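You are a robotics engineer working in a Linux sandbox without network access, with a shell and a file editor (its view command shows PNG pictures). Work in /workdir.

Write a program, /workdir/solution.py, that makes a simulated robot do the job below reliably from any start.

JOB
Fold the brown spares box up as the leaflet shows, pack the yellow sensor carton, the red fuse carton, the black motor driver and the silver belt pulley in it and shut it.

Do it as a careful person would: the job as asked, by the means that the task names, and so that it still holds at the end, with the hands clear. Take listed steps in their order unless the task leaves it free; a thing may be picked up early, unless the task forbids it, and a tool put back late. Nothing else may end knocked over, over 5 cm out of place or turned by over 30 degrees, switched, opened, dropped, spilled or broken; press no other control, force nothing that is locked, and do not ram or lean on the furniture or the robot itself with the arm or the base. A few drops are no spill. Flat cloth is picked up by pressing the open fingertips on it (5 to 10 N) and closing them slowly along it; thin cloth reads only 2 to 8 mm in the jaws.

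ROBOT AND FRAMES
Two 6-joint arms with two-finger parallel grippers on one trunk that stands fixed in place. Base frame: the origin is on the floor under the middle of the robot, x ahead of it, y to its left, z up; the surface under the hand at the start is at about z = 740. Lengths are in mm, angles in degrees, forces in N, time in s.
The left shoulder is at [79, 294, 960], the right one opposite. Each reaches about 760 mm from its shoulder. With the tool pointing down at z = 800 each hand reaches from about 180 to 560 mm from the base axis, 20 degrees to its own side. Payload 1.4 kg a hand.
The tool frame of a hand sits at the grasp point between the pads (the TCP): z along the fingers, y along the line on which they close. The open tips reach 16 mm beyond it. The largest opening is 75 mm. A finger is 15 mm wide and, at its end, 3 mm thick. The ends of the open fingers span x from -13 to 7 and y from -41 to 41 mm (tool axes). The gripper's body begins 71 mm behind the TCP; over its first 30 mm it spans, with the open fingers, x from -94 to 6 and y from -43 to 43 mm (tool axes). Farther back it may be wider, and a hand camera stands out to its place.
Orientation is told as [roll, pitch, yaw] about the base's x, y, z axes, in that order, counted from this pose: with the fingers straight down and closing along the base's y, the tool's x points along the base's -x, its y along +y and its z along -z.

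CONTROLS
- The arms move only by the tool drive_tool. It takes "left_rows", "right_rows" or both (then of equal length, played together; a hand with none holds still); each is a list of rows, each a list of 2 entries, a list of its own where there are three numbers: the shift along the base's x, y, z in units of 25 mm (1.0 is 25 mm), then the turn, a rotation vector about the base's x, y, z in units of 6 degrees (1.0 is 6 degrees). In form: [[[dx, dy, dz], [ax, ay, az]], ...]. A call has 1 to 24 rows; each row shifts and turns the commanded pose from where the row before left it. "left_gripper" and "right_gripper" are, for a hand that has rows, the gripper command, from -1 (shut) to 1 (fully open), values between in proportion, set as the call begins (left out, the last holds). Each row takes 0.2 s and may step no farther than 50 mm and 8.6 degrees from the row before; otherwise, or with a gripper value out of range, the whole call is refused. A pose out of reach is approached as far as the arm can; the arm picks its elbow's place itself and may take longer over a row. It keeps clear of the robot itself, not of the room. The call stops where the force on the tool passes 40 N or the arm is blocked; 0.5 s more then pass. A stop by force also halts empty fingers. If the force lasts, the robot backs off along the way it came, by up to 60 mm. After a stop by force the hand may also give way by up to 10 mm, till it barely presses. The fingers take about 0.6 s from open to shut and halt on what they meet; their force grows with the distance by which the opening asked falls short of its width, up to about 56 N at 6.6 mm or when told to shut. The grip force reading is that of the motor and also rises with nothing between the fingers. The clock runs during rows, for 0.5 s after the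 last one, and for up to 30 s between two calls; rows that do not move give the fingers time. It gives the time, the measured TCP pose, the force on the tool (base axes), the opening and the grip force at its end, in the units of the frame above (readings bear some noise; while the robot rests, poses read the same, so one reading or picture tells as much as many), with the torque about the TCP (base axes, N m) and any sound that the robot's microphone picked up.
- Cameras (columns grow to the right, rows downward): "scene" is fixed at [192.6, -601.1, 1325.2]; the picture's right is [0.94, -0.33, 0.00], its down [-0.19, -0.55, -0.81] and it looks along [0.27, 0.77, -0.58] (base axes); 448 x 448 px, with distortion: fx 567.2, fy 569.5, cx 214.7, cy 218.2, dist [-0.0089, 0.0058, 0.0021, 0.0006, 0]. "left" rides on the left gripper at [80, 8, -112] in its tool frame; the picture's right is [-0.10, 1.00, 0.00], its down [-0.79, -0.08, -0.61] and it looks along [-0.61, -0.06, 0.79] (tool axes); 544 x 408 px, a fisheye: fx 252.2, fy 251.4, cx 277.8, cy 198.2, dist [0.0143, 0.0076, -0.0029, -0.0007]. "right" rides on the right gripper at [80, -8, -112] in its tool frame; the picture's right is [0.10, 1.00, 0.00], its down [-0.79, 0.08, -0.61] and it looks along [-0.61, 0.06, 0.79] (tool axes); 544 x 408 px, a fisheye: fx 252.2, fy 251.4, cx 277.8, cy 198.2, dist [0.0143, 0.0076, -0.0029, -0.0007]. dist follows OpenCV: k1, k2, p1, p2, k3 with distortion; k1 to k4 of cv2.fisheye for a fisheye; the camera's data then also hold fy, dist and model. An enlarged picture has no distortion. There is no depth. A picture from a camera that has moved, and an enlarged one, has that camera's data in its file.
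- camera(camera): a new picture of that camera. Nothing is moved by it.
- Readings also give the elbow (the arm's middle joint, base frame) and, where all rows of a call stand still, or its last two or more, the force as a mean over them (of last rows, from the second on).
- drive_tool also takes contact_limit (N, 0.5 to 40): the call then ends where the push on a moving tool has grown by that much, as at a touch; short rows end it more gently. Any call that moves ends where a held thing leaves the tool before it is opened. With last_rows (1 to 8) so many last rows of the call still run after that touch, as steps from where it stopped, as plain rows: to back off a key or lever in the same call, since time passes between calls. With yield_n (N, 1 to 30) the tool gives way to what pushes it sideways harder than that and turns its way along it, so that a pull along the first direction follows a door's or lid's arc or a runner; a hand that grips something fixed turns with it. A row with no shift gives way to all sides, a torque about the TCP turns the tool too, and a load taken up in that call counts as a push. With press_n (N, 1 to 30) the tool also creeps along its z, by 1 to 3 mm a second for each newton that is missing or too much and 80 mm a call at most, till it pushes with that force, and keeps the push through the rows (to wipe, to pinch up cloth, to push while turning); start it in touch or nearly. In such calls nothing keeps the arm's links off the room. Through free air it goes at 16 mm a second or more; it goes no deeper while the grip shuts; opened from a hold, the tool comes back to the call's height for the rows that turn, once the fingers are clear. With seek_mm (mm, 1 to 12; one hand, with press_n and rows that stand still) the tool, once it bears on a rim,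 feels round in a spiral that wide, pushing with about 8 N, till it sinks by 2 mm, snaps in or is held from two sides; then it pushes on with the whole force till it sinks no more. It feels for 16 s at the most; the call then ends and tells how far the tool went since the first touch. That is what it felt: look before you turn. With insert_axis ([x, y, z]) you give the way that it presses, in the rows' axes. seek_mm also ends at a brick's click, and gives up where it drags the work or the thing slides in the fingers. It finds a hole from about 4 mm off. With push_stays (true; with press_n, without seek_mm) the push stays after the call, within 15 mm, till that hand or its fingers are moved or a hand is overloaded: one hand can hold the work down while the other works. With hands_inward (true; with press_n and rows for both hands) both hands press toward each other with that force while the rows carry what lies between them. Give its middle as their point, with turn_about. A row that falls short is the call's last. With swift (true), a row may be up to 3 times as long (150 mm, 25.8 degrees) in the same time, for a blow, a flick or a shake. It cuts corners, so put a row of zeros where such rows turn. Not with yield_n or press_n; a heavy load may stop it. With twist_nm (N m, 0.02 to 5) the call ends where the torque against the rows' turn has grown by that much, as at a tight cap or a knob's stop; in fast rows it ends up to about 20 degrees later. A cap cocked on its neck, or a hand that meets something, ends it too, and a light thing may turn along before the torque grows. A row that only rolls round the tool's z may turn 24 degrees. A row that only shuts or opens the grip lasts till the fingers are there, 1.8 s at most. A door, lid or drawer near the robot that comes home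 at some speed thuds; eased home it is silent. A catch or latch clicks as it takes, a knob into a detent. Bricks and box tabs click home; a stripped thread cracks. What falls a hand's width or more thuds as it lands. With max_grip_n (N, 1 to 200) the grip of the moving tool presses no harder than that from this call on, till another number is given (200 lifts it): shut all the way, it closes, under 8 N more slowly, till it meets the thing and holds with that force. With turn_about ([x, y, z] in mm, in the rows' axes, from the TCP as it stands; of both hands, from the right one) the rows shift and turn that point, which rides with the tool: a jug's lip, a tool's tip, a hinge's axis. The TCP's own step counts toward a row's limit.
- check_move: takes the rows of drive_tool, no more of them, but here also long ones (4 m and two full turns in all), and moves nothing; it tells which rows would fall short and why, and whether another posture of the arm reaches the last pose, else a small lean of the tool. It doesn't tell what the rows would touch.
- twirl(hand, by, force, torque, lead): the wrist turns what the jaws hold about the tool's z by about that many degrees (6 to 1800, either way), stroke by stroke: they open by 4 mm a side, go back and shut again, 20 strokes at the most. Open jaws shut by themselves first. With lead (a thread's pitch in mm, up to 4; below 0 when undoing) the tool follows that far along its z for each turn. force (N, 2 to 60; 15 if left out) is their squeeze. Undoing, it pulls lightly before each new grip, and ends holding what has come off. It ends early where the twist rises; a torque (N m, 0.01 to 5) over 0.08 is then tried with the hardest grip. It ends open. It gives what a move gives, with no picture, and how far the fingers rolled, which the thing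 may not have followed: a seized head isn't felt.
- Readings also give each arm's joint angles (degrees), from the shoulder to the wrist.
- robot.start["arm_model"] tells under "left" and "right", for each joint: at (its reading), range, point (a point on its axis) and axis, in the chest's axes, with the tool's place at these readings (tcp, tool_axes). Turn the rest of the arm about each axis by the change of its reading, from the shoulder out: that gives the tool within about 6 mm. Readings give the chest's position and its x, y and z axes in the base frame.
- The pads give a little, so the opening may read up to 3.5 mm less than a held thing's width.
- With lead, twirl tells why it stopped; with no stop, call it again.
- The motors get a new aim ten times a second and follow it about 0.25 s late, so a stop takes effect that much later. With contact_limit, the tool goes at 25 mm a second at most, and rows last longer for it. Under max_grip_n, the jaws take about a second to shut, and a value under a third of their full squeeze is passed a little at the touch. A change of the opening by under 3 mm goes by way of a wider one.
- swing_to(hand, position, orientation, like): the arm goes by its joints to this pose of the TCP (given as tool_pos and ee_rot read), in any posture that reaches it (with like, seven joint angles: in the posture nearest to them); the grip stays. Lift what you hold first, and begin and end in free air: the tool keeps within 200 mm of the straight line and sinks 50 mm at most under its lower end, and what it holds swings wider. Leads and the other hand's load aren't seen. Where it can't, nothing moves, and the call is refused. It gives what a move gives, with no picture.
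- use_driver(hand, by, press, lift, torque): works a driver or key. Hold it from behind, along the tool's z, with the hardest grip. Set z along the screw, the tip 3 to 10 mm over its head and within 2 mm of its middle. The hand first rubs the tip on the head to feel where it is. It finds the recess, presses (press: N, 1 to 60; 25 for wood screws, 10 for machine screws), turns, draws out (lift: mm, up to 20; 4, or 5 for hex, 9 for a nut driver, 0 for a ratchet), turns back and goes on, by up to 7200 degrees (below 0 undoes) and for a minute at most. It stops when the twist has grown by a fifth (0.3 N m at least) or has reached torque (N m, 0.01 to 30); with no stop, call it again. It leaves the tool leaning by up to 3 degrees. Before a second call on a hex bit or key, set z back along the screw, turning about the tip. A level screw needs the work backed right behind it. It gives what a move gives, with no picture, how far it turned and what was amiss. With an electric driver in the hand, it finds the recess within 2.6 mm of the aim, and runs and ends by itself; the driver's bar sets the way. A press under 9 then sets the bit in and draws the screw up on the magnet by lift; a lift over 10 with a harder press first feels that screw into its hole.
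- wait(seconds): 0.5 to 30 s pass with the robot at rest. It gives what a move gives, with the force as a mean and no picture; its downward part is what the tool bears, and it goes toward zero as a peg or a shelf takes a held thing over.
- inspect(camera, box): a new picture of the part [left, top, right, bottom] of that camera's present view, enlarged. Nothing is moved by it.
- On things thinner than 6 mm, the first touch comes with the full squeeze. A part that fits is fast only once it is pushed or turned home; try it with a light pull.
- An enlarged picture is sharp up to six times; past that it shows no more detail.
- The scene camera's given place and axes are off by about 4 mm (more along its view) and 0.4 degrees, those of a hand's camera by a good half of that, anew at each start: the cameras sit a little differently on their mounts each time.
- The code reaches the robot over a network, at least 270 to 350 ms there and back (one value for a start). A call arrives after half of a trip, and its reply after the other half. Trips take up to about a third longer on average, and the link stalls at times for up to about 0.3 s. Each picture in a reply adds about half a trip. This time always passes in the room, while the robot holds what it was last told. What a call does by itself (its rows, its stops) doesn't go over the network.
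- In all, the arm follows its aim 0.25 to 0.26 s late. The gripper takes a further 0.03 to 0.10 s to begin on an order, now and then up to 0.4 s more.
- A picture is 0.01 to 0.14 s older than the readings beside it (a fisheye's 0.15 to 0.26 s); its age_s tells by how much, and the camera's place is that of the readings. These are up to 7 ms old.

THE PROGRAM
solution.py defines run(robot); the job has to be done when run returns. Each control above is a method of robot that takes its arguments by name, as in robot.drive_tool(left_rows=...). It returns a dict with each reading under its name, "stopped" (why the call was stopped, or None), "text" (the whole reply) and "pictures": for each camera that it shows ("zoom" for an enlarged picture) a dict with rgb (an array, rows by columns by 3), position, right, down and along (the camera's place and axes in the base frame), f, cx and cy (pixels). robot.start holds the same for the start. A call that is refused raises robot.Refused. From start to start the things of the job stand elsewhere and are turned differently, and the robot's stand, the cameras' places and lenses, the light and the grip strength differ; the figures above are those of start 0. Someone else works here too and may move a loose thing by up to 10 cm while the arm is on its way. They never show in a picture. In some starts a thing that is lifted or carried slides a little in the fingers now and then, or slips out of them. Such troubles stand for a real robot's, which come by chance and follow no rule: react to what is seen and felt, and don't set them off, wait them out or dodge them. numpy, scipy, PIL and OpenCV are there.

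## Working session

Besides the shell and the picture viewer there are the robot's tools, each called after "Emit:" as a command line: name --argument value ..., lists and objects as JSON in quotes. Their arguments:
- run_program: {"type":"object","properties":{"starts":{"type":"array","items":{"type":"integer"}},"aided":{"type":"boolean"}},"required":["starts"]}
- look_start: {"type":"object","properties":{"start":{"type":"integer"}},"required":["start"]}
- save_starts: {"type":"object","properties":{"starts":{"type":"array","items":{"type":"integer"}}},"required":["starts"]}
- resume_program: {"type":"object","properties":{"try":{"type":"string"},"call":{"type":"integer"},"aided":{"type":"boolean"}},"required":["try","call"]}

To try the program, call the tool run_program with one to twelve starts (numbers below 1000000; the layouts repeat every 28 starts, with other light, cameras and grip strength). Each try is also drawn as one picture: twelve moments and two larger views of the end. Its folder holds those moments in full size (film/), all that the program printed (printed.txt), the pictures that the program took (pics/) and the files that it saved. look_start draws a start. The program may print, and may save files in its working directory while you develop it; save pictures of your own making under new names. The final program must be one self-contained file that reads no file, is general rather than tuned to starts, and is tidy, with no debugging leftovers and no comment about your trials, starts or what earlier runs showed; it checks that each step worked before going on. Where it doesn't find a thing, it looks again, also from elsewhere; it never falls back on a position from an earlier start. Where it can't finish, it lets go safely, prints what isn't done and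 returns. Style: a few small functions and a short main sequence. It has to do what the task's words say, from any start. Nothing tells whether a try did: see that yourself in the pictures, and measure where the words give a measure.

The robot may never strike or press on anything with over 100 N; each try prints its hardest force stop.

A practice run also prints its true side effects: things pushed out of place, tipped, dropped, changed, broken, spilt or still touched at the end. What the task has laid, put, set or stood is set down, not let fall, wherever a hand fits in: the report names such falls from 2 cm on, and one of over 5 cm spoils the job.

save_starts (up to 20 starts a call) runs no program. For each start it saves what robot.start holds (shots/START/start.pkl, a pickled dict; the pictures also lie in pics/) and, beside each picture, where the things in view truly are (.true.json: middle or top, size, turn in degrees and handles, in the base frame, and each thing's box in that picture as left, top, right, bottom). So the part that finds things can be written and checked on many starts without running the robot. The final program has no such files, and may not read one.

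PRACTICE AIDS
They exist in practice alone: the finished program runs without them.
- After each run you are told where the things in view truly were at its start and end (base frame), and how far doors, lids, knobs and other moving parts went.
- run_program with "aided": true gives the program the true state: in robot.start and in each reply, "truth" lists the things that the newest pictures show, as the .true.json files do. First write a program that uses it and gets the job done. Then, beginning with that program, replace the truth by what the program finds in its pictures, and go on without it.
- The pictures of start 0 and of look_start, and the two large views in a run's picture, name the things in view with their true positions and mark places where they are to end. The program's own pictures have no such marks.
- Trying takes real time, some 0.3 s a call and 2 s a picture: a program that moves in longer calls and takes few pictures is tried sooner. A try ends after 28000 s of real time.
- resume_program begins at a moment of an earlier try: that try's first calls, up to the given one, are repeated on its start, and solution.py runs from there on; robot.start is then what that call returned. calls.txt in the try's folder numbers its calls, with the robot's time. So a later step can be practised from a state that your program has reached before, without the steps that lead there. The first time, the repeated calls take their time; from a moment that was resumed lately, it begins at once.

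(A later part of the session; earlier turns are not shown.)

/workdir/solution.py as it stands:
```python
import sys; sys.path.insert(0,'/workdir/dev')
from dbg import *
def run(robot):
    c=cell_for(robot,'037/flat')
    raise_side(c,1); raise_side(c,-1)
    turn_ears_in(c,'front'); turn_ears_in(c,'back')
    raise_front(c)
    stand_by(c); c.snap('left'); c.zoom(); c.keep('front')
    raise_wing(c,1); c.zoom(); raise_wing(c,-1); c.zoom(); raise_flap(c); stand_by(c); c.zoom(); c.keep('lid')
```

```bash
cd /workdir; ./lg
```

```text
/workdir/runs/056_start10
t54 l(152,0,75)e(1,2,3) r(-44,-26,75)e(-1,-2,-4)| L1 r 221 (402,62,1)|t58 r(-44,-26,3)e(-8,0,-1) b0.9| L2 l 163 (401,58,1)|t62 l(138,0,0)e(7,4,-1) b1.0|t66 l(126,0,29)e(3,1,-3) b0.9 r(-44,-26,3)e(-7,2,0) b0.9 FS=31|t69 l(152,0,75)e(-1,3,-1) r(-44,-26,3)e(-5,1,-1) b0.9 FS=10| L3 l 149 (403,56,1) FS=8|t71|t79 l(64,20,31)e(-12,3,-2) g40 b0.7 r(-44,-26,3)e(-7,4,0) b0.9 FS=136 FFE=-3 FBE=-3|t82 l(46,20,6)e(-4,2,11) g40 b1.1 r(-44,-26,3)e(-7,4,0) b0.9 FS=153 FFE=-47 FBE=-47|t88 l(64,20,31)e(11,-3,7) g40 FS=101 FFE=-43 FBE=-43|t91 l(152,20,75)e(8,-4,7) g40 r(-44,-26,3)e(-7,3,0) b0.9 FS=94| L4 l 185 (402,59,1) FS=94 FFE=-41 FBE=-41|t94 r(-44,-26,75)e(2,3,1)|t98 r(-152,0,75)e(-1,-1,-1) l(33,26,75)e(-2,2,-4)| L5 l 201 (401,62,1) FFE=-44|t102 l(33,26,3)e(-9,0,-3) b0.9| L6 r 113 (400,62,1)|t106 r(-138,0,0)e(-16,-6,-3) b1.2|t110 r(-126,0,27)e(4,-8,-6) b0.8 l(33,26,3)e(-1,2,-4) b0.9 (415,64,741,1,0) NS=28|t113 r(-152,0,75)e(1,1,2) l(33,26,3)e(-3,2,-3) b0.9 NS=9| L7 r 114 (408,67,1) NS=8|t115|t124 r(-64,-20,31)e(8,-6,1) g40 b0.6 l(33,26,3)e(-9,-2,-3) b0.9 NS=128|t126 r(-46,-20,6)e(6,-2,9) g40 b1.0 l(33,26,3)e(-8,-2,-2) b0.9 NS=161 NBE=-77 NFE=-77|t133 r(-64,-20,31)e(0,0,1) g40 NS=122 NBE=-44 NFE=-44|t135 r(-152,-20,75)e(1,0,-2)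 g40 l(33,26,3)e(-8,-1,-2) b0.9 NS=94| L8 r 146 (408,65,2) NS=93 NFE=-43 NBE=-38|t138 l(33,26,75)e(3,1,0)|t143 l(0,100,115)e(-1,0,-2) r(0,-170,75)e(0,-3,3)|t146 r(0,-170,3)e(-3,-4,-3) b0.9| L9 l 240 (411,61,2) NBE=-44|t150 l(106,100,28)e(1,0,4) g46|t151 FFE=-37 FS=91|t160 l(61,39,27)e(2,-2,5) g6.2 FFE=146|t167 l(42,74,28)e(-1,0,1) g6.2 FFE=84 FS=88|t172 l(0,100,115)e(-1,1,-2) g30| L10 l 179 (410,61,2) FS=90 FFE=81|t178 l(-106,100,28)e(0,1,2) g46|t180 NFE=-41|t186 l(-57,105,28)e(-3,3,0) g6.6 NFE=33 NS=92|t192 l(-70,112,28)e(0,2,0) g6.6 NFE=16|t195 l(0,100,115)e(0,0,3) g30 NFE=5| L11 l 172 (411,62,2) NFE=5|t205 l(-78,110,28)e(0,1,0) g46|t206|t215 l(-66,46,27)e(0,-3,-2) g7.7 (419,65,742,0,0) NFE=145|t222 l(-51,74,28)e(0,3,-2) g6.9 (421,66,742,-1,0) NFE=85 NS=89|t228 l(0,100,115)e(1,1,-2) g30| L12 l 162 (416,65,1) NS=91 NFE=87|t231 r(0,-170,75)e(1,-1,2)|t232 r(0,-100,115)e(-3,4,3) l(0,162,75)e(2,3,4)|t235 l(0,162,3)e(-5,3,-5) b0.8| L13 r 213 (417,63,0)|t240 r(109,-100,28)e(0,-3,2) g46|t241 FBE=-41 FS=90|t250 r(61,-39,27)e(2,4,3) g6.7 FBE=147|t257 r(42,-74,28)e(-2,0,0) g6.2 FBE=87|t262 r(0,-100,115)e(-1,-3,-4) g30 FBE=85| L14 r 190 (415,64,0) FBE=84|t268 r(-109,-100,28)e(-1,-1,2) g46|t269|[left tool]|t276 r(-46,-92,28)e(-3,-5,0) g6.7 NBE=54|t282 r(-60,-108,28)e(-1,-1,-2) g6.7 NBE=29|t286 r(0,-100,115)e(1,1,3) g30 NBE=20| L15 r 168 (417,63,0) NBE=20|t294 r(-70,-108,28)e(-2,1,1) g45|t296|t301 r(-66,-46,27)e(0,3,-1) g7.2 NBE=140 NS=91|t309 r(-51,-74,28)e(1,-3,-3) g7.4 NBE=81|t314 r(0,-100,115)e(-2,1,-5) g30| L16 r 178 (417,63,-1) NBE=78|t317 l(0,162,75)e(-4,1,-1)|t322 l(0,199,75)e(-2,0,-2) r(-4,-38,75)e(-3,-1,-3)| L17 r 212 (414,64,0) FBE=87|t325 r(-4,-38,3)e(-1,0,1) b0.9 FS=92| L18 l 159 (417,65,0)|t329 l(0,185,0)e(-3,11,-3) b1.1|t333 l(0,163,60)e(1,-42,-10) b-0.0 r(-4,-38,3)e(-6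,-1,-2) b0.9|t335 l(0,199,75)e(3,0,-3) r(-4,-38,3)e(-7,0,-2) b0.9 (423,65,741,0,0)| L19 l 145 (418,64,1)|t337|t345 l(0,76,77)e(-3,-17,1) g40 b0.0 r(-4,-38,3)e(-7,0,-2) b0.9|t347 l(0,199,75)e(-4,-1,-2) g40 r(-4,-38,3)e(-8,0,-2) b0.9| L20 l 158 (418,64,1)|t351 l(0,185,0)e(-4,6,-3) b1.0|t355 l(0,163,60)e(-5,-19,-5) b0.4 r(-4,-38,3)e(-6,0,-2) b0.9 (423,63,742,0,0) IW=14 WT=52 FW=5|t357 l(0,199,75)e(2,1,-1) r(-4,-38,3)e(-7,0,-2) b0.9 IW=-0 WT=23 FW=-0| L21 l 161 (420,59,1) FW=9 WT=2|t359 FBE=83|t367 l(0,76,76)e(-6,-6,1) g40 b0.6 r(-4,-38,3)e(-9,3,-2) b0.9 (424,61,741,0,0) IW=10 FBE=78 WT=68 FW=57 NS=88 FFE=89|t369 l(0,199,75)e(0,0,0) g40 r(-4,-38,3)e(-10,3,-2) b0.9 IW=1 WT=33 FW=24| L22 l 155 (418,59,1) FW=26 WT=29|KEEP wall call 138|t372 l(0,185,37)e(-3,2,-2) g35|t379 l(0,47,30)e(-5,-12,29) g35 b1.9 IW=10 WT=69 FW=90 NFE=93|t381 l(0,66,21)e(-4,-5,29) g24 b4.1 WT=72 IW=22|t383 l(0,67,11)e(-3,-3,34) g29 b4.8 WT=80 IW=27|t385 l(0,75,12)e(1,-4,35) WT=97 IW=10 FW=88 NFE=90 NS=90|t386 l(0,73,14)e(1,-3,35) b3.9|t391 l(0,100,115)e(-3,0,-3) g40 WT=54 FW=50 NFE=87|t394 r(-4,-38,75)e(1,2,1) FBE=76|t398 l(0,155,115)e(-1,1,-2) r(0,-155,115)e(-2,0,-1)| snap| zoom|KEEP front call 150|t403 r(139,-205,75)e(1,-2,4) l(-40,-182,75)e(-5,-1,3)| L23 l 182 (412,60,1)|t407 l(-40,-182,3)e(-6,-4,0) b0.9| L24 r 158 (417,58,1)|t411 r(125,-205,0)e(6,-1,-2) b1.0|t416 r(115,-205,23)e(5,-1,1) b0.9 l(-40,-182,3)e(-10,-1,1) b0.9 FG=34|t418 r(139,-205,75)e(1,-1,-2) l(-40,-182,3)e(-8,-2,1) b0.9 FG=14| L25 r 152 (419,58,1) FG=12|t420|t428 r(63,-225,27)e(-15,0,-10) g40 b0.6 l(-40,-182,3)e(-10,-1,1) b0.9 FG=152|t431 r(48,-225,5)e(-35,-4,-4) g39 b0.8 l(-40,-182,3)e(-9,-1,1) b0.9 FG=83|t438 r(63,-225,27)e(1,1,-3) g40|t440 r(139,-225,75)e(-2,0,7) g40 l(-40,-182,3)e(-8,-1,2) b0.9 FG=75| L26 r 221 (418,57,1) FG=78|t442|t445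 r(63,-225,27)e(-27,-2,-12) g40 b0.3 l(-40,-182,3)e(-9,0,1) b0.9 FG=161|t448 r(48,-225,5)e(-43,-4,-4) g40 b0.8 l(-40,-182,3)e(-9,-1,1) b0.9 FG=87|t455 r(63,-225,27)e(1,2,-3) g40|t457 r(139,-225,75)e(-1,2,2) g40 l(-40,-182,3)e(-8,-1,2) b0.9 FG=73| L27 r 212 (417,58,1) FG=75|t458|t462 r(63,-225,27)e(-45,-3,-15) g40 b0.0 l(-40,-182,3)e(-9,-1,1) b0.9 FG=88|t465 r(48,-225,5)e(-49,-5,-5) g39 b0.7 l(-40,-182,3)e(-7,-1,1) b0.9|t472 r(63,-225,27)e(2,3,-3) g40|t474 r(139,-225,75)e(-1,3,2) g40 l(-40,-182,3)e(-8,-1,2) b0.9 FG=74| L28 r 218 (417,57,0)|t475|t479 r(63,-225,27)e(-45,-4,-17) g40 b-0.0 l(-40,-182,3)e(-8,-1,2) b0.9 FG=87|t482 r(48,-225,5)e(-46,-4,-5) g39 b0.7 l(-40,-182,3)e(-8,-1,1) b0.9|t489 r(63,-225,27)e(-1,2,-4) g40|t491 r(139,-225,75)e(0,2,6) g40 l(-40,-182,3)e(-8,-1,2) b0.9 FG=77| L29 r 223 (417,58,1)|
189_zoom 
```

```bash
cd /workdir; ls runs | tr '\n' ' '; ls runs/040*; ls tmp | tr '\n' ' '; python -c "import mujoco" 
```

```text
002_start1 003_start9 004_start9 005_start0 006_start9 007_start9 008_start8 009_start8 010_start8 011_start8 012_start8 013_start8 014_start8 015_start8 016_start8 017_start8 018_start8 019_start8 020_start8 021_start8 022_start8 023_start8 024_start8 025_start9 026_start9 027_start4 027_start9 028_start4 028_start9 029_start9 030_start9 031_start9 032_start8 033_start8 034_start10 035_start10 036_start10 037_start10 038_start10 039_start10 040_start10 041_start10 042_start10 043_start10 044_start10 045_start10 046_start10 047_start10 048_start10 049_start10 050_start10 051_start10 052_start10 053_start10 054_start10 055_start10 056_start10 calls.txt
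film
film.png
log.txt
pics
printed.txt
solution.py
a.png b.png body.pkl c.py col.py e_fold_v1.py err.pkl err.py err2.py err3.py f04.png f06.png f08.png f09.png f10.png f11.png f12.png f13.png f14.png f15.png f16.png f17.png f18.png f19.png f20.png f21.png f22.png f23.png f24.png f25.png f26.png f27.png f28.png f29.png f30.png f31.png f32.png f33.png f34.png f35.png f36.png f37.png f38.png f39.png f40.png f41.png f42.png f43.png f44.png f45.png f46.png f47.png f48.png f49.png f50.png f51.png fing.py fing2.py fitcoll.py fr.py fr2.py lag.py lay.py m_left.png m_right.png m_scene.png ortho.npy ortho.py piv.py t1.py t2.py t3.py t4.py t5.py t6.py top.py 
```

```bash
cd /workdir; for r in 038 039 040 041 042 043 044; do echo "== $r"; cat runs/${r}_*/solution.py | tail -n +3 | cut -c1-220 | head -24; sed 's/  */ /g; s/ *$//' runs/${r}_*/log.txt | tr '\n' '|' | cut -c1-900; echo; done
```

```text
== 038
def run(robot):
    c=cell_for(robot,'037/flat')
    for s in (1,-1): raise_side(c,s)
    c.keep('sides')
    turn_ears_in(c,'front'); c.keep('fears')
    turn_ears_in(c,'back'); stand_by(c); c.look('left'); c.zoom(); c.keep('ears')
t54 l(146,20,70)e(-1,0,5) r(-44,-23,75)e(-1,-2,-4)| L1 r 233 (403,61,1)|t58 r(-44,-23,3)e(-6,-2,-1)| L2 l 135 (400,59,1)|t64 l(123,20,36)e(0,10,-10) (404,65,741,3,0) FS=31|t70 l(97,42,42)e(3,1,-4) FS=68|t71 l(144,42,40)e(2,1,6) FS=32|t75 l(62,42,25)e(-5,2,-2) FS=134|t77 l(112,42,34)e(2,-1,6) FS=69|t79 l(111,42,94)e(-2,0,-3)| FS 000000000003874310000| L3 l 108 (401,62,3) FS=72|t82 r(-44,-23,75)e(2,3,1)|t85 l(-146,20,70)e(-2,0,-1) r(44,-23,75)e(2,0,4)| L4 r 149 (400,63,3)|t89 r(44,-23,3)e(-3,1,-1)| L5 l 161 (395,64,4)|t95 l(-123,20,36)e(63,-13,4) (408,67,741,2,0) NS=8|t101 l(-97,42,42)e(-2,5,-2) NS=69|t102 l(-144,42,40)e(4,0,0) NS=33|t106 l(-62,42,25)e(4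,-3,2) NS=127|t108 l(-112,42,34)e(1,0,0) NS=65|t110 l(-111,42,94)e(2,-1,1)| NS 000000000005940100000| L6 l 116 (397,67,2) NS=69|t113 r(44,-23,75)e(3,1,-3)|KEEP sides call 50|t115 l(0,110,100)e(2,1,2) r(-10,-25,75)e(-2,3,-5)| L7 r 199 (401,6

== 039
def run(robot):
    c=cell_for(robot,'038/sides')
    worker,holder='left','right'
    hold = press_ways(-10, 25 * OWN_SIDE[holder], holding(holder, 22), -12 * UP)
    c.move({worker: [Way((0, 110 * OWN_SIDE[worker], 100), abreast(worker, 25))], holder: hold[:1]}, dict.fromkeys(HANDS, 0))
    c.look(holder); c.move({holder: hold[1:]}); c.look(worker, leeway=5)
    ways, push = ear_ways(c, 'near front ear', worker)
    for w in ways: c.move({worker:[w]}); c.snap('scene')
    c.insist(worker, ways[-1], push); c.snap('scene')
    free = ways[-3]._replace(force=(0, 0, 0))
    c.move({worker: [free]}); c.snap('scene'); c.move({worker: [free._replace(point=free.point + 70 * UP, pace=25)]}); c.snap('scene')
t114 l(0,110,100)e(3,1,2) r(-10,-25,75)e(-2,3,-5) NS=63| L1 r 194 (401,66,2) NS=65|t117 r(-10,-25,3)e(-5,0,-3)| L2 l 184 (401,69,2)|t120 l(-116,114,73)e(-3,1,-2)| snap|t122 l(-116,114,18)e(-4,2,-1)| snap|t124 l(-88,114,20)e(0,1,2) NFE=12 NS=80| snap|t126 l(-78,114,20)e(0,-1,1) NFE=23 NS=86| snap|t127 l(-67,111,20)e(1,-1,2) NFE=38 NS=88| snap|t129 l(-58,105,20)e(1,-2,1) NFE=50 NS=91| snap|t131 l(-51,97,20)e(1,-3,2) NFE=66| snap|t132 l(-46,88,20)e(1,-3,2) NFE=81 NS=88| snap|t134 l(-46,78,24)e(-1,-3,1) NFE=94 NS=82| snap|t136 l(-51,67,31)e(-5,-1,-1) NFE=107 NS=74| snap|t138 l(-59,57,35)e(-1,-2,-1) NFE=119 NS=59| snap|t139 l(-66,48,34)e(-3,-1,-1) NFE=132 NS=54| snap|t141 l(-73,40,30)e(-5,0,0) NFE=145 NS=50| snap| snap|t144 l(-59,57,35)e(-5,1,-1) NFE=118| snap|t146 l(-59,57,105)e(0,0,0) NFE=79| snap|

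== 040
def run(robot):
    c=cell_for(robot,'037/flat')
    for s in (1,-1): raise_side(c,s)
    c.keep('sides')
    turn_ears_in(c,'front'); c.snap('scene'); c.keep('fears')
    turn_ears_in(c,'back'); stand_by(c); c.look('left'); c.zoom(); c.keep('ears')
t54 l(146,20,70)e(0,1,4) r(-44,-23,75)e(-2,-1,-4)| L1 r 234 (402,61,1)|t58 r(-44,-23,3)e(-6,-1,0)| L2 l 136 (400,59,1)|t64 l(123,20,36)e(0,10,-10) (404,66,741,3,0) FS=31|t70 l(97,42,42)e(3,1,-5) FS=68|t71 l(144,42,40)e(1,1,7) FS=32|t75 l(59,42,23)e(-4,0,1) FS=135|t77 l(109,42,34)e(3,0,6) FS=70|t78 l(111,42,94)e(0,-1,-2)| FS 000000000003874310000| L3 l 111 (403,63,4) FS=74|t82 r(-44,-23,75)e(3,3,0) (406,66,741,3,0)|t85 l(-146,20,70)e(-2,0,-1) r(44,-23,75)e(3,0,3)| L4 r 146 (401,63,4)|t89 r(44,-23,3)e(-2,2,-1)| L5 l 161 (397,65,4)|t95 l(-123,20,36)e(63,-13,4) (410,67,741,2,0) NS=8|t100 l(-97,42,42)e(26,-8,8) NS=10|t102 l(-144,42,40)e(5,0,0)|t104 l(-111,42,94)e(2,1,0)| NS 332235897310000000000| L6 l 115 (398,68,3) NS=36|t109 l(-59,42,23)e(23,1,1)|t110 l(-109,42,34)e(6,-3,1)|t112 l(-111,42,94)e(2,-1,0)| NS 666689962000000000000| L7 l 114 (398,68,2) NS=31|t117 l(-59,42,23)e(25,1,0)|t119 l(-10

== 041
def run(robot):
    c=cell_for(robot,'037/flat')
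    for s in (1,-1): raise_side(c,s)
    c.keep('sides')
    turn_ears_in(c,'front'); c.snap('scene'); c.keep('fears')
    turn_ears_in(c,'back'); stand_by(c); c.look('left'); c.zoom(); c.keep('ears')
t54 l(146,26,70)e(0,1,5) r(-46,-24,75)e(-3,-2,-4)| L1 r 234 (402,61,1)|t58 r(-46,-24,3)e(-8,-2,-1)| L2 l 137 (400,59,1)|t64 l(123,26,36)e(-1,16,-13) (401,67,741,5,0) FS=27|t71 l(97,40,42)e(5,0,-5) FS=62|t72 l(144,40,40)e(0,2,4) FS=28|t76 l(59,40,23)e(-5,-1,1) FS=132|t78 l(109,40,34)e(1,-1,6) FS=68|t80 l(111,40,94)e(0,1,-2)| L3 l 161 (408,74,6) FS=80|t83 r(-46,-24,75)e(0,1,-1) (408,73,742,5,0)|t86 l(-146,26,70)e(-2,2,1) r(46,-24,75)e(1,-1,3)| L4 r 98 (407,71,5)|t90 r(46,-24,3)e(-3,5,0)| L5 l 165 (400,70,6)|t96 l(-123,26,36)e(71,-11,11) (414,75,741,3,0)|t103 l(-97,40,42)e(29,-5,6)|t105 l(-144,40,40)e(4,-2,1)|t106 l(-111,40,94)e(1,-1,1)| L6 l 83 (400,72,4) NS=41|t112 l(-123,26,36)e(11,12,-6) (417,76,741,1,0) NS=43|t120 l(-97,40,42)e(1,2,-3) NS=65|t121 l(-144,40,40)e(3,-1,0) NS=31|t125 l(-59,40,23)e(-57,5,-4) (420,78,741,-2,0) NS=28|t126 l(-52,40,13)e(-65,10,-4) (423,79,741,-3,0) NS=17|t128 

== 042
def run(robot):
    c=cell_for(robot,'037/flat')
    for s in (1,-1): raise_side(c,s)
    c.keep('sides')
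    turn_ears_in(c,'front'); c.snap('scene'); c.keep('fears')
    turn_ears_in(c,'back'); stand_by(c); c.look('left'); c.zoom(); c.keep('ears')
t54 l(144,30,75)e(1,3,5) r(-46,-24,75)e(-1,-2,-4)| L1 r 233 (402,61,1)|t58 r(-46,-24,3)e(-6,-1,-1)| L2 l 166 (401,59,1)|t64 l(144,30,32)e(10,1,8)|t71 l(58,30,25)e(-35,5,-16) g40|t74 l(144,30,75)e(-3,1,-2) g40| L3 l 157 (403,57,1)|t80 l(144,30,32)e(11,-1,10) (403,66,741,4,0) FS=3|t86 l(58,30,25)e(-9,-1,2) g40 FS=135|t89 l(144,30,75)e(-4,1,-6) g40 FS=72| L4 l 207 (399,57,4) FS=60|t92 r(-46,-24,75)e(2,1,2) (406,63,741,4,0)|t96 l(-144,30,75)e(1,-3,1) r(46,-24,75)e(0,-1,3)| L5 r 89 (399,60,5)|t100 r(46,-24,3)e(-3,1,-3)| L6 l 169 (397,61,5)|t106 l(-144,30,32)e(-2,1,-1) (410,65,741,2,0) NS=5|t113 l(-58,30,25)e(14,3,3) g40|t116 l(-144,30,75)e(3,0,1) g40| L7 l 95 (399,63,4) NS=70|t119 r(46,-24,75)e(4,2,-2)|KEEP sides call 51|t121 l(0,110,100)e(4,1,2) g40 r(-10,-25,75)e(-1,2,-5)| L8 r 159 (403,65,2)|t125 r(-10,-25,3)e(-3,0,-2)| L9 l 52 (399,66,2)|t131 l(52,56,34)e(26,13,4) g63 FFE=5 FS=106|t133 l(

== 043
def run(robot):
    c=cell_for(robot,'037/flat')
    for s in (1,-1): raise_side(c,s)
    c.keep('sides')
    turn_ears_in(c,'front'); c.snap('scene'); c.keep('fears')
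    turn_ears_in(c,'back'); stand_by(c); c.look('left'); c.zoom(); c.keep('ears')
t54 l(144,30,75)e(2,3,4) r(-46,-24,75)e(-3,-2,-4)| L1 r 234 (402,61,1)|t58 r(-46,-24,3)e(-8,-2,0) b0.9| L2 l 167 (401,58,1)|t64 l(123,30,36)e(-71,2,-35) b0.3|t72 l(58,30,25)e(-35,5,-15) g40 b-0.1|t75 l(144,30,75)e(-6,1,-5) g40| L3 l 162 (403,56,1)|t80 l(123,30,36)e(-2,9,-8) b0.9 (405,65,741,3,0) FS=32|t89 l(58,30,25)e(-9,-3,4) g40 b0.8 FS=135|t91 l(144,30,75)e(-6,1,-9) g40 FS=71| L4 l 215 (400,57,4) FS=63|t95 r(-46,-24,75)e(3,1,2) (406,63,741,3,0)|t98 l(-144,30,75)e(2,-3,2) r(46,-24,75)e(0,0,3)| L5 r 155 (401,61,4) FS=72|t102 r(46,-24,3)e(-4,0,-2) b0.9| L6 l 159 (397,62,4)|t108 l(-123,30,36)e(72,-14,4) b0.1 (410,66,741,1,0) NS=11|t116 l(-58,30,25)e(-27,7,-10) g40 b2.0 NS=72|t118 l(-51,30,17)e(-31,10,-12) g40 b2.1|t120 l(-144,30,75)e(5,-1,2) g40 NS=38| L7 l 138 (402,65,2) NS=40|t126 l(-123,30,36)e(50,-7,0) b0.3 NS=108|t135 l(-58,30,25)e(13,1,4) g40 b0.1 NS=60|t137 l(-144,30,75)e(1,1,1) g4

== 044
def run(robot):
    c=cell_for(robot,'037/flat')
    for s in (1,-1): raise_side(c,s)
    c.keep('sides')
    turn_ears_in(c,'front'); c.snap('scene'); c.keep('fears')
    turn_ears_in(c,'back'); stand_by(c); c.look('left'); c.zoom(); c.keep('ears')
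t54 l(152,30,75)e(1,1,3) r(-46,-30,75)e(-1,-2,-3)| L1 r 235 (402,60,1)|t58 r(-46,-30,3)e(-5,1,1) b0.9| L2 l 166 (401,57,1)|t64 l(123,30,36)e(-1,17,-15) b0.9 (401,67,741,5,0) FS=24|t71 l(94,30,29)e(13,1,4) g40 b1.3 FS=53|t73 l(84,30,28)e(-6,-1,12) g2.3 FS=86|t76 l(54,29,25)e(-5,-4,-1) g1.6 (409,66,741,2,0) FS=139 FFE=-9 FBE=-9|t78 l(75,29,39)e(3,-6,1) g1.5 (414,64,741,1,0) FS=104 FFE=-1 FBE=-1|t81 l(152,30,75)e(-1,2,3) g40 FS=74| L3 l 223 (407,59,1) FS=66|t85 r(-46,-30,75)e(0,1,0)|t88 l(-152,30,75)e(-1,1,-1) r(46,-30,75)e(0,-1,2)| L4 r 98 (407,61,1)|t92 r(46,-30,3)e(-1,2,0) b0.9| L5 l 184 (405,61,2)|t98 l(-123,30,36)e(82,-9,8) b-0.0 (418,64,741,0,0)|TROUBLE stopped in row 13 (left hand): the force on the tool passed its limit at 40 N (the readings are from after the stop); the commanded pose is now the measured one []|
```

```bash
cd /workdir; for r in 004 006 007 008 009 010 011 012 013 014 ; do echo "== $r"; cat runs/${r}_*/solution.py | tail -n +2 | cut -c1-170 | head -28; (cat runs/${r}_*/log.txt 2>/dev/null || cat runs/${r}_*/printed.txt) | sed 's/  */ /g; s/ *$//' | tr '\n' '|' | cut -c1-500; echo; done | cut -c1-700 | head -230
```

```text
== 004
def show(r):
    print('t',r['t'],'stopped',r['stopped'], list(r['pictures']))
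    for h in ('left','right'):
        print('   ',h,r[h+'_tool_pos'],r[h+'_ee_rot'],r[h+'_force'],r[h+'_finger_gap'],r[h+'_joint angles'])
def run(robot):
    print(os.getcwd(), os.listdir('.'))
    show(robot.start)
    Z=[[0,0,0],[0,0,0]]
    t0=time.time()
    r=robot.drive_tool(left_rows=[Z]*2); print(r['text']); print(r.keys()); print(time.time()-t0)
    for i in range(2):
        r=robot.drive_tool(left_rows=[Z]*2); show(r)
    r=robot.drive_tool(left_rows=[[[0,1,0],[0,0,0]]]*6); show(r)
    r=robot.drive_tool(left_rows=[Z]*2); show(r)
    for box in ([20,150,120,250],[110,150,210,250],[170,160,270,260],[20,205,120,305],[110,205,210,305],[170,205,270,305],[20,110,270,360]):
        robot.inspect(camera='scene',box=box)
    for i in range(4):
        r=robot.drive_tool(left_rows=[[[0,-0.08,0],[0,0,0]]]); show(r)
    for i in range(4):
        r=robot.drive_tool(left_rows=[[[0,0,-0.08],[0,0,0]]]); show(r)
    for i in range(4):
        r=robot.drive_tool(left_rows=[[[0,0,0.08],[0,0,0]]]); show(r)
    for i in range(4):
        r=robot.drive_tool(left_rows=[[[0.08,0,0],[0,0,0]]]); show(r)
    r=robot.drive_tool(left_rows=[[[0,-1,0],[0,0,0]]]*8); show(r)
    r=robot.wait(seconds=1); print(r['text'])
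    print(robot.check_move(left_rows=[[[0,0,-6],[0,0,0]],[[0,0,0],[0,0,15]],[[0,0,0],[0,0,15]],[[0,0,0],[0,10,0]]]))
    print(time.time()-t0)
/workdir/runs/004_start9 ['.link', 'solution.py', 'printed.txt', 'pics']|t 0.0 stopped None ['scene', 'right', 'left']| left [285.2, 171.4, 984.5] [-0.6, 0.1, -0.6] [-0.7, 0.4, -0.4] 75.1 [25.3, 5.6, 0.0, 97.8, 76.5, 89.4, 24.7]| right [349.7, -486.1, 951.0] [-0.7, -0.5, -0.7] [-0.8, -1.0, -0.6] 75.0 [-29.0, 24.0, 0.0, 82.0, 73.3, 90.4, -28.3]|t: 1.1|left_tool_pos: [285.2, 171.5, 984.5]|left_ee_rot: [-0.6, 0.1, -0.6]|left_force: [0.2, -0.3, 0.4]|left_mean force: [0.18, 0.27, 0.04]|left_wrist_tor

== 006
from rig import *
def run(robot):
    g=Cell(robot)
    g.to('right',[0,-330,170],tool(DOWN,[0,1,0])@rot([0,0,1],-90))
    for p,R in (([0,40,150],tool([.2,0,-1],[-1,0,0])),([30,0,100],tool([0,-.3,-1],[0,1,0])),([150,20,60],tool([0,0,-1],[-1,1,0]))):
        g.to('left',p,R,hold=2); g.look('left')
    g.shot('left',[200,130,360,230])
    g.shot('left',[100,150,260,330])
    g.to('left',[60,200,150],tool(DOWN,[-1,0,0]))
    for p,R in (([0,-140,150],tool([.2,0,-1],[-1,0,0])),([30,-60,100],tool([0,.3,-1],[0,-1,0])),([0,-120,40],tool([0,.3,-1],[-1,-1,0]))):
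        g.to('right',p,R,hold=2); g.look('right')
    Rr=tool([0,.4,-1],[0,-1,0])
    g.to('right',[0,-60,12],Rr,grip={'right':-0.2})
    for z in (8,5,2,-1,-4,-7,-10,-13): g.to('right',[0,-60,z],Rr,hold=2)
    R=tool([-.27,0,-1],[0,1,0]); tip=(0,37.5*np.sign(-R[2,1]),16); log(R,tip)
    g.to('left',[[150,60,90],[145,50,30]],R,tip,hold=2); g.look('left')
    for z in (10,6,3,0,-3): g.to('left',[145,50,z],R,tip,hold=2)
    g.shot('left'); g.keep('s1.pkl')
    for u in (140,135,130,125): g.to('left',[u,50,-3],R,tip,hold=2)
    g.shot('left');g.angles(g.shots[-1])
    for u,z in ((125,1),(125,5),(124,9),(122,13),(118,18),(110,22),(100,25)):
        g.to('left',[u,50,z],R,tip,hold=2); g.angles()
    g.shot('left');g.angles(g.shots[-1]); g.scene()
    g.to('left',[150,50,30],R,tip,hold=2); g.angles()
    g.save()
t2 right [ 296.3 -203.7 928.7] [ 0.2 0.3 -8.2] err [-0.4 -2.7 2.7] [0.2 0.3 1.8] F [1.6, 0.9, 1.7] gap 75.0| at [ 0. -332.7 172.7] want [ 0 -330 170]|t5 left [358.3 159.7 910.4] [ -0.8 -11.7 -9.6] err [-0.5 -3.9 4.7] [-0.8 -0. 0.2] F [-0.2, -1.7, 1.5] gap 75.1| at [ 0.2 35.9 154.7] want [ 0 40 150]|look left n 269 innov [-5.5 -0.4 1.7 -0.8 -1.6 0.4] loc [-0.1 0. -0. -0. -0. 0. ] box [354.1 124. -10. ] mount [0.6 0. 0.1]|t9 left [389.2 127.3 854.6] [ -0.9 -15.9 -99. ] err [0.5 4.2 2.7] [ 0.5 -0.8

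== 007
from rig import *
def run(robot):
    g=Cell(robot)
    g.to('right',[0,-330,170],tool(DOWN,[-1,0,0]))
    for p,R in (([0,40,150],tool([.2,0,-1],[-1,0,0])),([30,0,100],tool([0,-.3,-1],[0,1,0])),([-50,20,60],tool([0.2,0,-1],[-1,1,0]))):
        g.to('left',p,R,hold=2); g.look('left')
    g.shot('left',[200,130,360,230])
    g.to('left',[-60,200,150],tool(DOWN,[-1,0,0]))
    for p,R in (([0,-140,150],tool([.2,0,-1],[-1,0,0])),([30,-60,100],tool([0,.3,-1],[0,-1,0])),([0,-120,40],tool([0,.3,-1],[-1,-1,0]))):
        g.to('right',p,R,hold=2); g.look('right')
    Rr=tool([0,.5,-1],[0,-1,0])
    g.to('right',[30,-60,20],Rr,grip={'right':-0.2})
    for z in (8,0,-8,-16,-24): g.to('right',[30,-60,z],Rr,hold=2)
    R=tool([.27,0,-1],[0,1,0]); tip=(0,37.5*np.sign(-R[2,1]),16)
    g.to('left',[[-150,60,90],[-148,40,30]],R,tip,hold=2); g.look('left')
    for z in (10,6,3,0,-3,-6,-9): g.to('left',[-148,40,z],R,tip,hold=2)
    g.shot('left'); g.keep('s1.pkl')
    for u in (140,133,126,119): g.to('left',[-u,40,-7],R,tip,hold=2)
    g.shot('left');g.angles(g.shots[-1])
    for u,z in ((119,-2),(119,3),(119,8),(119,13),(117,18),(112,24),(102,28)):
        g.to('left',[-u,40,z],R,tip,hold=2); g.angles()
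    g.shot('left');g.angles(g.shots[-1]); g.scene()
    g.to('left',[-150,40,30],R,tip,hold=2); g.angles()
    g.save()
r want [ 0 -330 170] at [ 0. -332.7 172.7] F [1.4 1.2 1.7]|l want [ 0 40 150] at [ -0.6 36.9 155.7] F [-1.4 -1.3 1.3]|look left n 269 innov [-5.4 -0.2 1.5 -0.8 -1.6 0.4] box [354.1 124. -10. ]|l want [ 30 0 100] at [ 30.2 3.9 102. ] F [-4.3 1.2 -0.3]|look left n 206 innov [ 5.2 5.3 -0.8 0.2 0.1 0.6] box [354.1 124. -10. ]|l want [-50 20 60] at [-51.3 20.7 56.6] F [ 2.1 0.1 -1.2]|look left n 235 innov [-0.8 -0. 1.5 0. -0.5 0. ] box [354. 124. -10.]|l want [-60 200 150] at [-57.4 206.7 148.7] F [-

== 008
from rig import *
def run(robot):
    g=Cell(robot)
    g.to('right',[0,-330,170],tool(DOWN,[-1,0,0]))
    for p,R in (([0,40,150],tool([.2,0,-1],[-1,0,0])),([30,0,100],tool([0,-.3,-1],[0,1,0])),([100,20,60],tool([0,0,-1],[-1,1,0]))):
        g.to('left',p,R,hold=2); g.look('left')
    g.shot('left',[200,130,360,230])
    g.to('left',[100,150,120],tool(DOWN,[-1,1,0]))
    for p,R in (([0,-140,150],tool([.2,0,-1],[-1,0,0])),([30,-90,100],tool([0,.3,-1],[0,-1,0]))):
        g.to('right',p,R,hold=2); g.look('right')
    Rr=tool([0.3,.6,-1],[0,-1,0])
    g.to('right',[[10,-60,20],[10,-60,-22]],Rr,grip={'right':-0.2},mm=15)
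    R=tool([-.2,0,-1],[0,1,0]); tip=(0,37.5*np.sign(-R[2,1]),16)
    g.to('left',[[150,80,60],[150,40,30]],R,tip,hold=2); g.look('left')
    for z in (10,5,0,-5,-10): g.to('left',[150,40,z],R,tip,hold=2)
    g.shot('left'); g.keep('s1.pkl')
    for u in (140,133,126,119): g.to('left',[u,40,-7],R,tip,hold=2)
    g.shot('left');g.angles(g.shots[-1])
    for u,z in ((119,-2),(119,3),(119,8),(119,13),(117,18),(112,24),(102,28)):
        g.to('left',[u,40,z],R,tip,hold=2); g.angles()
    g.shot('left');g.angles(g.shots[-1]); g.scene()
    g.to('left',[150,40,30],R,tip,hold=2); g.angles()
    g.save()
r want [ 0 -330 170] at [ 0.9 -329.7 170.6] F [-4.3 0.1 -1.1]|l want [ 0 40 150] at [ -3.2 37.3 150.2] F [ 0.9 -1.9 0.8]|look left n 263 innov [ 0.8 -3.1 -0.6 -0.9 -0.9 4.3] box [ 341. 157. -347.]|l want [ 30 0 100] at [ 30.3 5.5 101.1] F [-2.8 2.8 -1.8]|look left n 196 innov [-0.9 3.5 1.3 0.3 0.2 0.7] box [ 341. 157. -347.]|l want [100 20 60] at [97.2 17.1 62. ] F [-4.3 1.7 -0.1]|look left n 188 innov [-1.2 -3.1 -1.2 0.1 0.1 -0.3] box [ 341. 157. -347.]|l want [100 150 120] at [104. 146.4 114.1

== 009
from rig import *
def run(robot):
    g=Cell(robot)
    for p,R in (([0,40,150],tool([.2,0,-1],[-1,0,0])),([30,0,100],tool([0,-.3,-1],[0,1,0])),([100,20,60],tool([0,0,-1],[-1,1,0]))):
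        g.move(left=W(p,R,F=[0,0,0]),hold=2); g.look('left')
    # stiffness: closed tip on the mat
    R=tool([0,0,-1],[-1,1,0])
    g.move(left=[W([130,190,40],R),W([130,190,10],R,mm=10)],grip={'left':-1},hold=3)
    for z in (6,4,2,0,-2): g.move(left=W([130,190,z],R),hold=3)
    for F in ([0,0,-5],[0,0,-10],[0,0,-15],[5,0,-15],[-5,0,-15],[0,5,-15],[0,-5,-15],[0,0,-5]):
        g.move(left=W([130,190,0],R,F=F,n=2),hold=5)
    g.move(left=W([130,190,40],R))
    # pinch
    R=tool([0,0,-1],[0,1,0]); s=np.sign(R[0,1]); tip=(0,-s*39.5,16)
    R=rot([0,1,0],2.2)@R
    g.move(left=[W([68,20,40],R,tip),W([68,20,12],R,tip,mm=10)],grip={'left':1},hold=3); g.look('left',1)
    g.move(left=W([68,20,3],R,tip,mm=4))
    g.move(left=W([68,20,3],R,tip,F=[0,0,-14]),hold=3); g.shot('left'); g.keep('s1.pkl')
    tip=(0,-s*33,16)
    g.move(left=W([68,20,3],R,tip,F=[0,0,-14],n=2),grip={'left':0.5},max_grip_n=8,hold=5); g.shot('left'); g.angles(g.shots[-1])
    for a in (4,8,12,18,25):
        g.move(left=W([68,20,3],rot([0,1,0],-a)@R,tip,F=[0,0,-14],n=2),hold=2); g.angles()
    g.shot('left'); g.scene()
    g.move(left=W([68,20,3],rot([0,1,0],-a)@R,(0,-s*39.5,16),F=[0,0,-14],n=2),grip={'left':1},hold=4); g.angles()
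    g.shot('left')
    g.save()
l want [ 0. 40. 150.] err [-2.4 1.2 -2.2] [0.1 0.6 0.2] F [-0.2 -0.4 1.1] gap 74.8 0.1|look left n 251 innov [ 1. -3. -0.4 -0.9 -1. 4.4] box [ 341. 157. -347.]|l want [ 30. 0. 100.] err [-0.1 0.7 -1.2] [ 0.3 0. -0. ] F [-2.8 2.8 -0.6] gap 74.8 0.0|look left n 183 innov [-1.2 4.1 0.9 0.3 0.3 0.7] box [ 341. 157. -347.]|l want [100. 20. 60.] err [-1. -0.5 -0.8] [-0.1 0.2 0.1] F [-4.7 2.5 0.3] gap 74.8 0.0|look left n 191 innov [-1. -3.7 -1. 0. 0.1 -0.3] box [ 341. 157. -347.]|l want [130. 190. 10.

== 010
from rig import *
G=lambda gap: gap/37.5-1
def run(robot):
    g=Cell(robot)
    for p,R in (([0,40,150],tool([.2,0,-1],[-1,0,0])),([30,0,100],tool([0,-.3,-1],[0,1,0])),([100,-20,60],tool([0,0,-1],[0,1,0]))):
        g.move(left=W(p,R,F=[0,0,0]),hold=2); g.look('left')
    R=tool([0,0,-1],[0,1,0]); s=np.sign(R[0,1]); T=lambda gap:(0,-s*(gap/2+1),16)
    R=rot([0,1,0],2.8)@R; P=[75,10,3]; F=[0,0,-15]
    g.move(left=[W([75,10,12],R,T(68),mm=15)],grip={'left':G(68)},hold=3); g.look('left')
    g.move(left=W(P,R,T(68),mm=4))
    g.move(left=W(P,R,T(68),F=F),hold=3); g.keep('s1.pkl')
    g.move(left=W(P,R,T(58.5),F=F,n=3),grip={'left':-1},max_grip_n=8,hold=5); g.shot('left'); g.angles(g.shots[-1])
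    for a in (4,8,12,18,25):
        g.move(left=W(P,rot([0,1,0],-a)@R,T(58),F=F,n=2),hold=2); g.angles()
    g.shot('left'); g.scene()
    g.move(left=W(P,rot([0,1,0],-a)@R,T(70),F=F,n=2),grip={'left':G(70)},hold=4); g.angles()
    g.shot('left')
    g.save()
l want [ 0. 40. 150.] err [-1.9 1. -1.8] [0.1 0.4 0.2] F [-0.2 -0.4 1.1] gap 74.8 0.1|look left n 250 sd [0.7 0.7 0.4] innov [ 2.2 -1.1 -1.8 -0.8 -1.1 4.5] box [ 341. 157. -347.]|l want [ 30. 0. 100.] err [ 0.1 0.9 -1.9] [0.4 0. 0.1] F [-2.6 2.8 -0.6] gap 74.8 0.0|look left n 181 sd [1.1 1.4 0.4] innov [-0.9 2. 1. 0.2 0.3 0.5] box [ 341. 157. -347.]|l want [100. -20. 60.] err [-0.9 0.5 -1.7] [-0.1 0.1 0.1] F [-2.8 3.1 0.1] gap 74.8 0.0|look left n 146 sd [0.7 1. 1.1] innov [-0.8 0.4 -1.1 0.2 0.4

== 011
from rig import *
G=lambda gap: gap/37.5-1
def run(robot):
    g=Cell(robot,'/workdir/runs/010_start8/s1.pkl')
    R=tool([0,0,-1],[0,1,0]); s=np.sign(R[0,1]); T=lambda gap:(0,-s*(gap/2+1),16)
    R=rot([0,1,0],2.8)@R; P=[75,10,3]; F=[0,0,-15]
    for top in (17,35,35,35):
        g.move(left=W(P,R,T(58.5),F=F,n=3),grip={'left':-1},max_grip_n=13,hold=5); g.angles()
        gap=g.last['left_finger_gap']
        for a in (top/2,top):
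            g.move(left=W(P,rot([0,1,0],-a)@R,T(gap+2),F=F,n=4),hold=2); g.angles()
        g.shot('left')
        g.move(left=W(P,rot([0,1,0],-a)@R,T(66),F=F,n=2),grip={'left':G(66)},hold=4); g.angles()
        g.move(left=W(P,R,T(66),F=F),hold=2); g.angles()
    g.shot('left'); g.scene()
    g.keep('s2.pkl')
    g.save()
l want [75. 10. 3.] err [ 2.5 -0. 0.8] [-0.2 -0.9 -0.5] F [ 2. -0.6 13.3] gap 54.6 10.0| TRUTH LS=1 [(343.0, 157.0, 741.0, -168.0, 0)]|l want [75. 10. 3.] err [ 3.8 -0.5 1. ] [-0.6 -0.6 -0.5] F [ 3.6 -1.1 14.1] gap 54.1 8.0| TRUTH LS=10 [(343.0, 157.0, 741.0, -168.0, 0)]|l want [75. 10. 3.] err [-0.5 -1.1 -0.8] [-0.6 -0.2 -0. ] F [ 2.3 -1.2 13.3] gap 37.6 0.1| TRUTH [(343.0, 157.0, 741.0, -168.0, 0)]|l want [75. 10. 3.] err [10. 0.1 1.2] [ 0.6 -2.1 0.6] F [-1.4 1.4 13.9] gap 65.8 0.1| TRUTH [(34

== 012
from rig import *
G=lambda gap: gap/37.5-1
SG={'left':1,'right':-1}
def scoop(h,phi,gap,cam):
    s=SG[h]; R=tool([-s*np.sin(phi*RAD),0,-np.cos(phi*RAD)],[0,cam,0])
    return R,(0,np.sign(R[0,1])*s*gap/2,15.5)
CAM={'left':1,'right':-1}
def both(g,f,**kw): g.move(**{h:f(h,SG[h]) for h in HANDS},**kw)
def run(robot):
    g=Cell(robot)
    g.move(left=W([60,100,150],tool([0,-.2,-1],[0,1,0])),right=W([-60,-120,150],tool([0,.2,-1],[0,-1,0])),hold=2); g.look('left'); g.look('right')
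    S={h:scoop(h,10,40,CAM[h]) for h in HANDS}
    both(g,lambda h,s:W([s*125,0,100],*S[h]),hold=2); g.look('left'); g.look('right')
    both(g,lambda h,s:W([s*138,0,40],*S[h]),hold=2); g.look('left'); g.look('right')
    both(g,lambda h,s:[W([s*138,0,8],*S[h],mm=12),W([s*138,0,0],*S[h],mm=4,F=[0,0,-3])],hold=2,grip={h:G(40) for h in HANDS})
    g.keep('s0.pkl')
    both(g,lambda h,s:W([s*134.5,0,0],*S[h],F=[-s*10,0,-2],n=5),hold=2); g.angles(); g.shot('left'); g.shot('right')
    g.keep('s1.pkl')
    for a in (8,16,25,35):
        c,n=np.cos(a*RAD),np.sin(a*RAD)
        both(g,lambda h,s:W([s*(84+50.5*c),0,50.5*n],*S[h],F=[-s*10,0,0],n=4),hold=1); g.angles()
    g.scene(); g.keep('s2.pkl')
    both(g,lambda h,s:W([s*140,0,50.5*n],*S[h],n=4),hold=1); g.angles()
    g.scene(); g.keep('s3.pkl')
    g.save()
l want [ 60. 100. 150.] err [-1.4 0.3 -3. ] [ 0.1 0.4 -0.3] F [-0.4 -0.5 1.4] gap 74.8 0.1|r want [ -60. -120. 150.] err [-1.5 0.1 -1. ] [-0. 0.1 0.1] F [-4. -3.1 -1.2] gap 74.6 0.1|look left n 271 sd [1. 0.5 0.7] innov [-3.7 -0.9 -0.4 -0. 0.2 4.6] box [ 341. 157. -347.1]|look right n 221 sd [1.3 0.5 0.9] innov [-2. 6.2 -0.7 1.4 -1.4 -1.6] box [ 341.1 157. -347. ]|['left hand out of reach, approached as far as the arm can: row 5 (row 5: the arm would meet the other arm; short by 23.0 mm and 3.0 

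== 013
from rig import *
G=lambda gap: gap/37.5-1
def scoop(s,phi,gap,cam):
    R=tool([-s*np.sin(phi*RAD),0,-np.cos(phi*RAD)],[0,cam,0])
    return R,(0,np.sign(R[0,1])*s*gap/2,15.5)
def run(robot):
    g=Cell(robot)
    RH=tool([0,.5,-1],[0,1,0])
    g.move(left=W([60,100,150],tool([0,-.2,-1],[0,1,0])),right=W([-20,-160,150],RH),hold=2); g.look('left'); g.look('right')
    S=scoop(1,10,40,1)
    g.move(left=W([125,30,100],*S),right=W([-30,-60,70],RH),hold=2); g.look('left'); g.look('right')
    g.move(left=W([138,10,40],*S),right=[W([-30,-20,12],RH),W([-30,-20,4],RH,mm=4),W([-30,-20,4],RH,F=[0,0,-20])],hold=2); g.look('left')
    g.move(left=[W([138,10,8],*S,mm=12),W([138,10,0],*S,mm=4,F=[0,0,-3])],hold=2,grip={'left':G(40)})
    g.keep('s0.pkl')
    g.move(left=W([134.5,10,0],*S,F=[-10,0,-2],n=5),hold=2); g.angles(); g.shot('left'); g.shot('right')
    g.keep('s1.pkl')
    for a in (8,16,25,35):
        c,n=np.cos(a*RAD),np.sin(a*RAD)
        g.move(left=W([84+50.5*c,10,50.5*n],*S,F=[-10,0,0],n=4),hold=1); g.angles()
```

```bash
cd /workdir; for r in 013 014 015 016 017 018; do echo "== $r"; cat runs/${r}_*/solution.py | tail -n +3 | grep -v "g.save\|^def run\|look('right')" | cut -c1-150 | tail -13; (cat runs/${r}_*/log.txt 2>/dev/null || cat runs/${r}_*/printed.txt) | grep -o "TRUTH [A-Za-z=0-9 -]*" | sed 's/TRUTH //' | tr '\n' '|' | cut -c1-400; echo; done | cut -c1-500
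```

```text
== 013
    RH=tool([0,.5,-1],[0,1,0])
    S=scoop(1,10,40,1)
    g.move(left=W([138,10,40],*S),right=[W([-30,-20,12],RH),W([-30,-20,4],RH,mm=4),W([-30,-20,4],RH,F=[0,0,-20])],hold=2); g.look('left')
    g.move(left=[W([138,10,8],*S,mm=12),W([138,10,0],*S,mm=4,F=[0,0,-3])],hold=2,grip={'left':G(40)})
    g.keep('s0.pkl')
    g.move(left=W([134.5,10,0],*S,F=[-10,0,-2],n=5),hold=2); g.angles(); g.shot('left'); g.shot('right')
    g.keep('s1.pkl')
    for a in (8,16,25,35):
        c,n=np.cos(a*RAD),np.sin(a*RAD)
        g.move(left=W([84+50.5*c,10,50.5*n],*S,F=[-10,0,0],n=4),hold=1); g.angles()
    g.shot('right'); g.keep('s2.pkl')
    g.move(left=W([140,10,50.5*n],*S,n=4),hold=1); g.angles()
    g.shot('right'); g.keep('s3.pkl')

== 014
    RH=tool([0,.4,-1],[0,-1,0])
    S=scoop(1,10,40,1)
    g.move(left=W([138,10,40],*S),right=[W([-30,-20,12],RH),W([-30,-20,4],RH,mm=4),W([-30,-20,4],RH,F=[0,0,-20])],hold=2); g.look('left')
    g.move(left=[W([138,10,8],*S,mm=12),W([138,10,0],*S,mm=4,F=[0,0,-3])],hold=2,grip={'left':G(40)})
    g.keep('s0.pkl')
    g.move(left=W([134.5,10,0],*S,F=[-10,0,-2],n=5),hold=2); g.angles(); g.shot('left'); g.shot('right')
    g.keep('s1.pkl')
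    for a in (8,16,25,35):
        c,n=np.cos(a*RAD),np.sin(a*RAD)
        g.move(left=W([84+50.5*c,10,50.5*n],*S,F=[-10,0,0],n=4),hold=1); g.angles()
    g.shot('right'); g.keep('s2.pkl')
    g.move(left=W([140,10,50.5*n],*S,n=4),hold=1); g.angles()
    g.shot('right'); g.keep('s3.pkl')

== 015
    RH=tool([0,.4,-1],[0,-1,0])
    S=scoop(1,10,40,1)
    g.move(left=W([138,10,40],*S),right=[W([-85,-20,12],RH),W([-85,-20,4],RH,mm=4),W([-85,-20,4],RH,F=[0,0,-20])],hold=2); g.look('left')
    g.move(left=[W([138,10,8],*S,mm=12),W([138,10,0],*S,mm=4,F=[0,0,-3])],hold=2,grip={'left':G(40)})
    g.keep('s0.pkl')
    g.move(left=W([134.5,10,0],*S,F=[-10,0,-2],n=5),hold=2); g.angles(); g.shot('left'); g.shot('right')
    g.keep('s1.pkl')
    for a in (8,16,25,35):
        c,n=np.cos(a*RAD),np.sin(a*RAD)
        g.move(left=W([84+50.5*c,10,50.5*n],*S,F=[-10,0,0],n=4),hold=1); g.angles()
    g.shot('right'); g.keep('s2.pkl')
    g.move(left=W([140,10,50.5*n],*S,n=4),hold=1); g.angles()
    g.shot('right'); g.keep('s3.pkl')
 |LS=1 |LS=7 |LS=15 |LS=10 |LS=10 |

== 016
        g.move(left=ws,hold=2); g.angles()
    sweep(10,45,50.5,-8); g.shot('right')
    g.move(left=W(at(45)+[22,0,0],*S,n=4)); g.angles()
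    g.move(left=W(at(30,dz=-15)+[10,0,0],*S,n=3))
    sweep(30,70,50.5,-15); g.shot('right')
    g.move(left=W(at(70,dz=-15)+[25,0,0],*S,n=4)); g.angles()
    sweep(60,100,38,0); g.shot('right')
    g.move(left=W(at(100,38,0)+[35,0,0],*S,n=4)); g.angles()
    g.keep('s4.pkl')
    sweep(90,130,40,0); g.shot('right')
    g.move(left=W(at(80,40,0)+[10,0,0],*S,n=4)); g.angles(); g.shot('right')
    robot.wait(seconds=10); g.angles(robot.wait(seconds=10))
    g.keep('s5.pkl')
LS=41 |LS=17 |LS=52 |LS=24 |LS=24 |LS=24 |LS=24 |LS=24 |LS=24 |

== 017
    def at(a):
        c,s=np.cos(a*RAD),np.sin(a*RAD); r,d=(50.5,14) if a<80 else (37,0)
        return np.array([83+r*c+1.5*s-d*.17,10,1.5+r*s-1.5*c-d])
    def F(a):
        b=max(a,70)*RAD; return (2+a/30)*np.array([-np.sin(b),0,np.cos(b)])
    def sweep(a0,a1):
        g.move(left=[W(at(a),*S,F=F(a),n=2) for a in np.linspace(a0,a1,int(abs(a1-a0)/8)+2)],hold=2); g.angles()
    def free(a): g.move(left=W(at(a)+[15,0,0],*S,n=4)); g.angles()
    sweep(24,60); sweep(60,80); sweep(80,100); g.shot('right'); sweep(100,80); sweep(80,65); free(50)
    sweep(60,100); sweep(100,115); sweep(115,130); g.shot('right'); sweep(130,100); free(65)
    g.keep('s6.pkl')
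    sweep(75,130); sweep(130,145); sweep(145,160); g.shot('right'); sweep(160,120); free(80)
    g.keep('s7.pkl')
LS=65 |LS=84 |LS=115 |LS=110 |LS=93 |LS=62 |LS=124 |LBE=-1 LFE=-1 LS=135 |LBE=-1 LFE=-1 LS=135 |LBE=-1 LFE=-1 LS=78 |LBE=-1 LFE=-1 LS=62 |LBE=-5 LFE=-5 LS=137 |LBE=-7 LFE=-7 LS=138 |

== 018
G=lambda gap: gap/37.5-1
def scoop(s,phi,gap,cam):
    R=tool([-s*np.sin(phi*RAD),0,-np.cos(phi*RAD)],[0,cam,0])
    return R,(0,np.sign(R[0,1])*s*gap/2,15.5)
    t0=time.time()
    g=Cell(robot,'/workdir/runs/015_start8/s0.pkl')
    S=scoop(1,10,40,1); f=4
    g.move(left=W([134.5,10,0],*S,F=[-f-2,0,-2],n=4),hold=1); g.angles()
    for a in (8,16,24,32,40,48,56,64):
        c,n=np.cos(a*RAD),np.sin(a*RAD); t=.5+a/50
        g.move(left=W([84+50.5*c,10,50.5*n],*S,F=[-f*c-t*n,0,-f*n+t*c],n=3),hold=1); g.angles()
    log(time.time()-t0)
 | |LS=5 | | | | | | |
```

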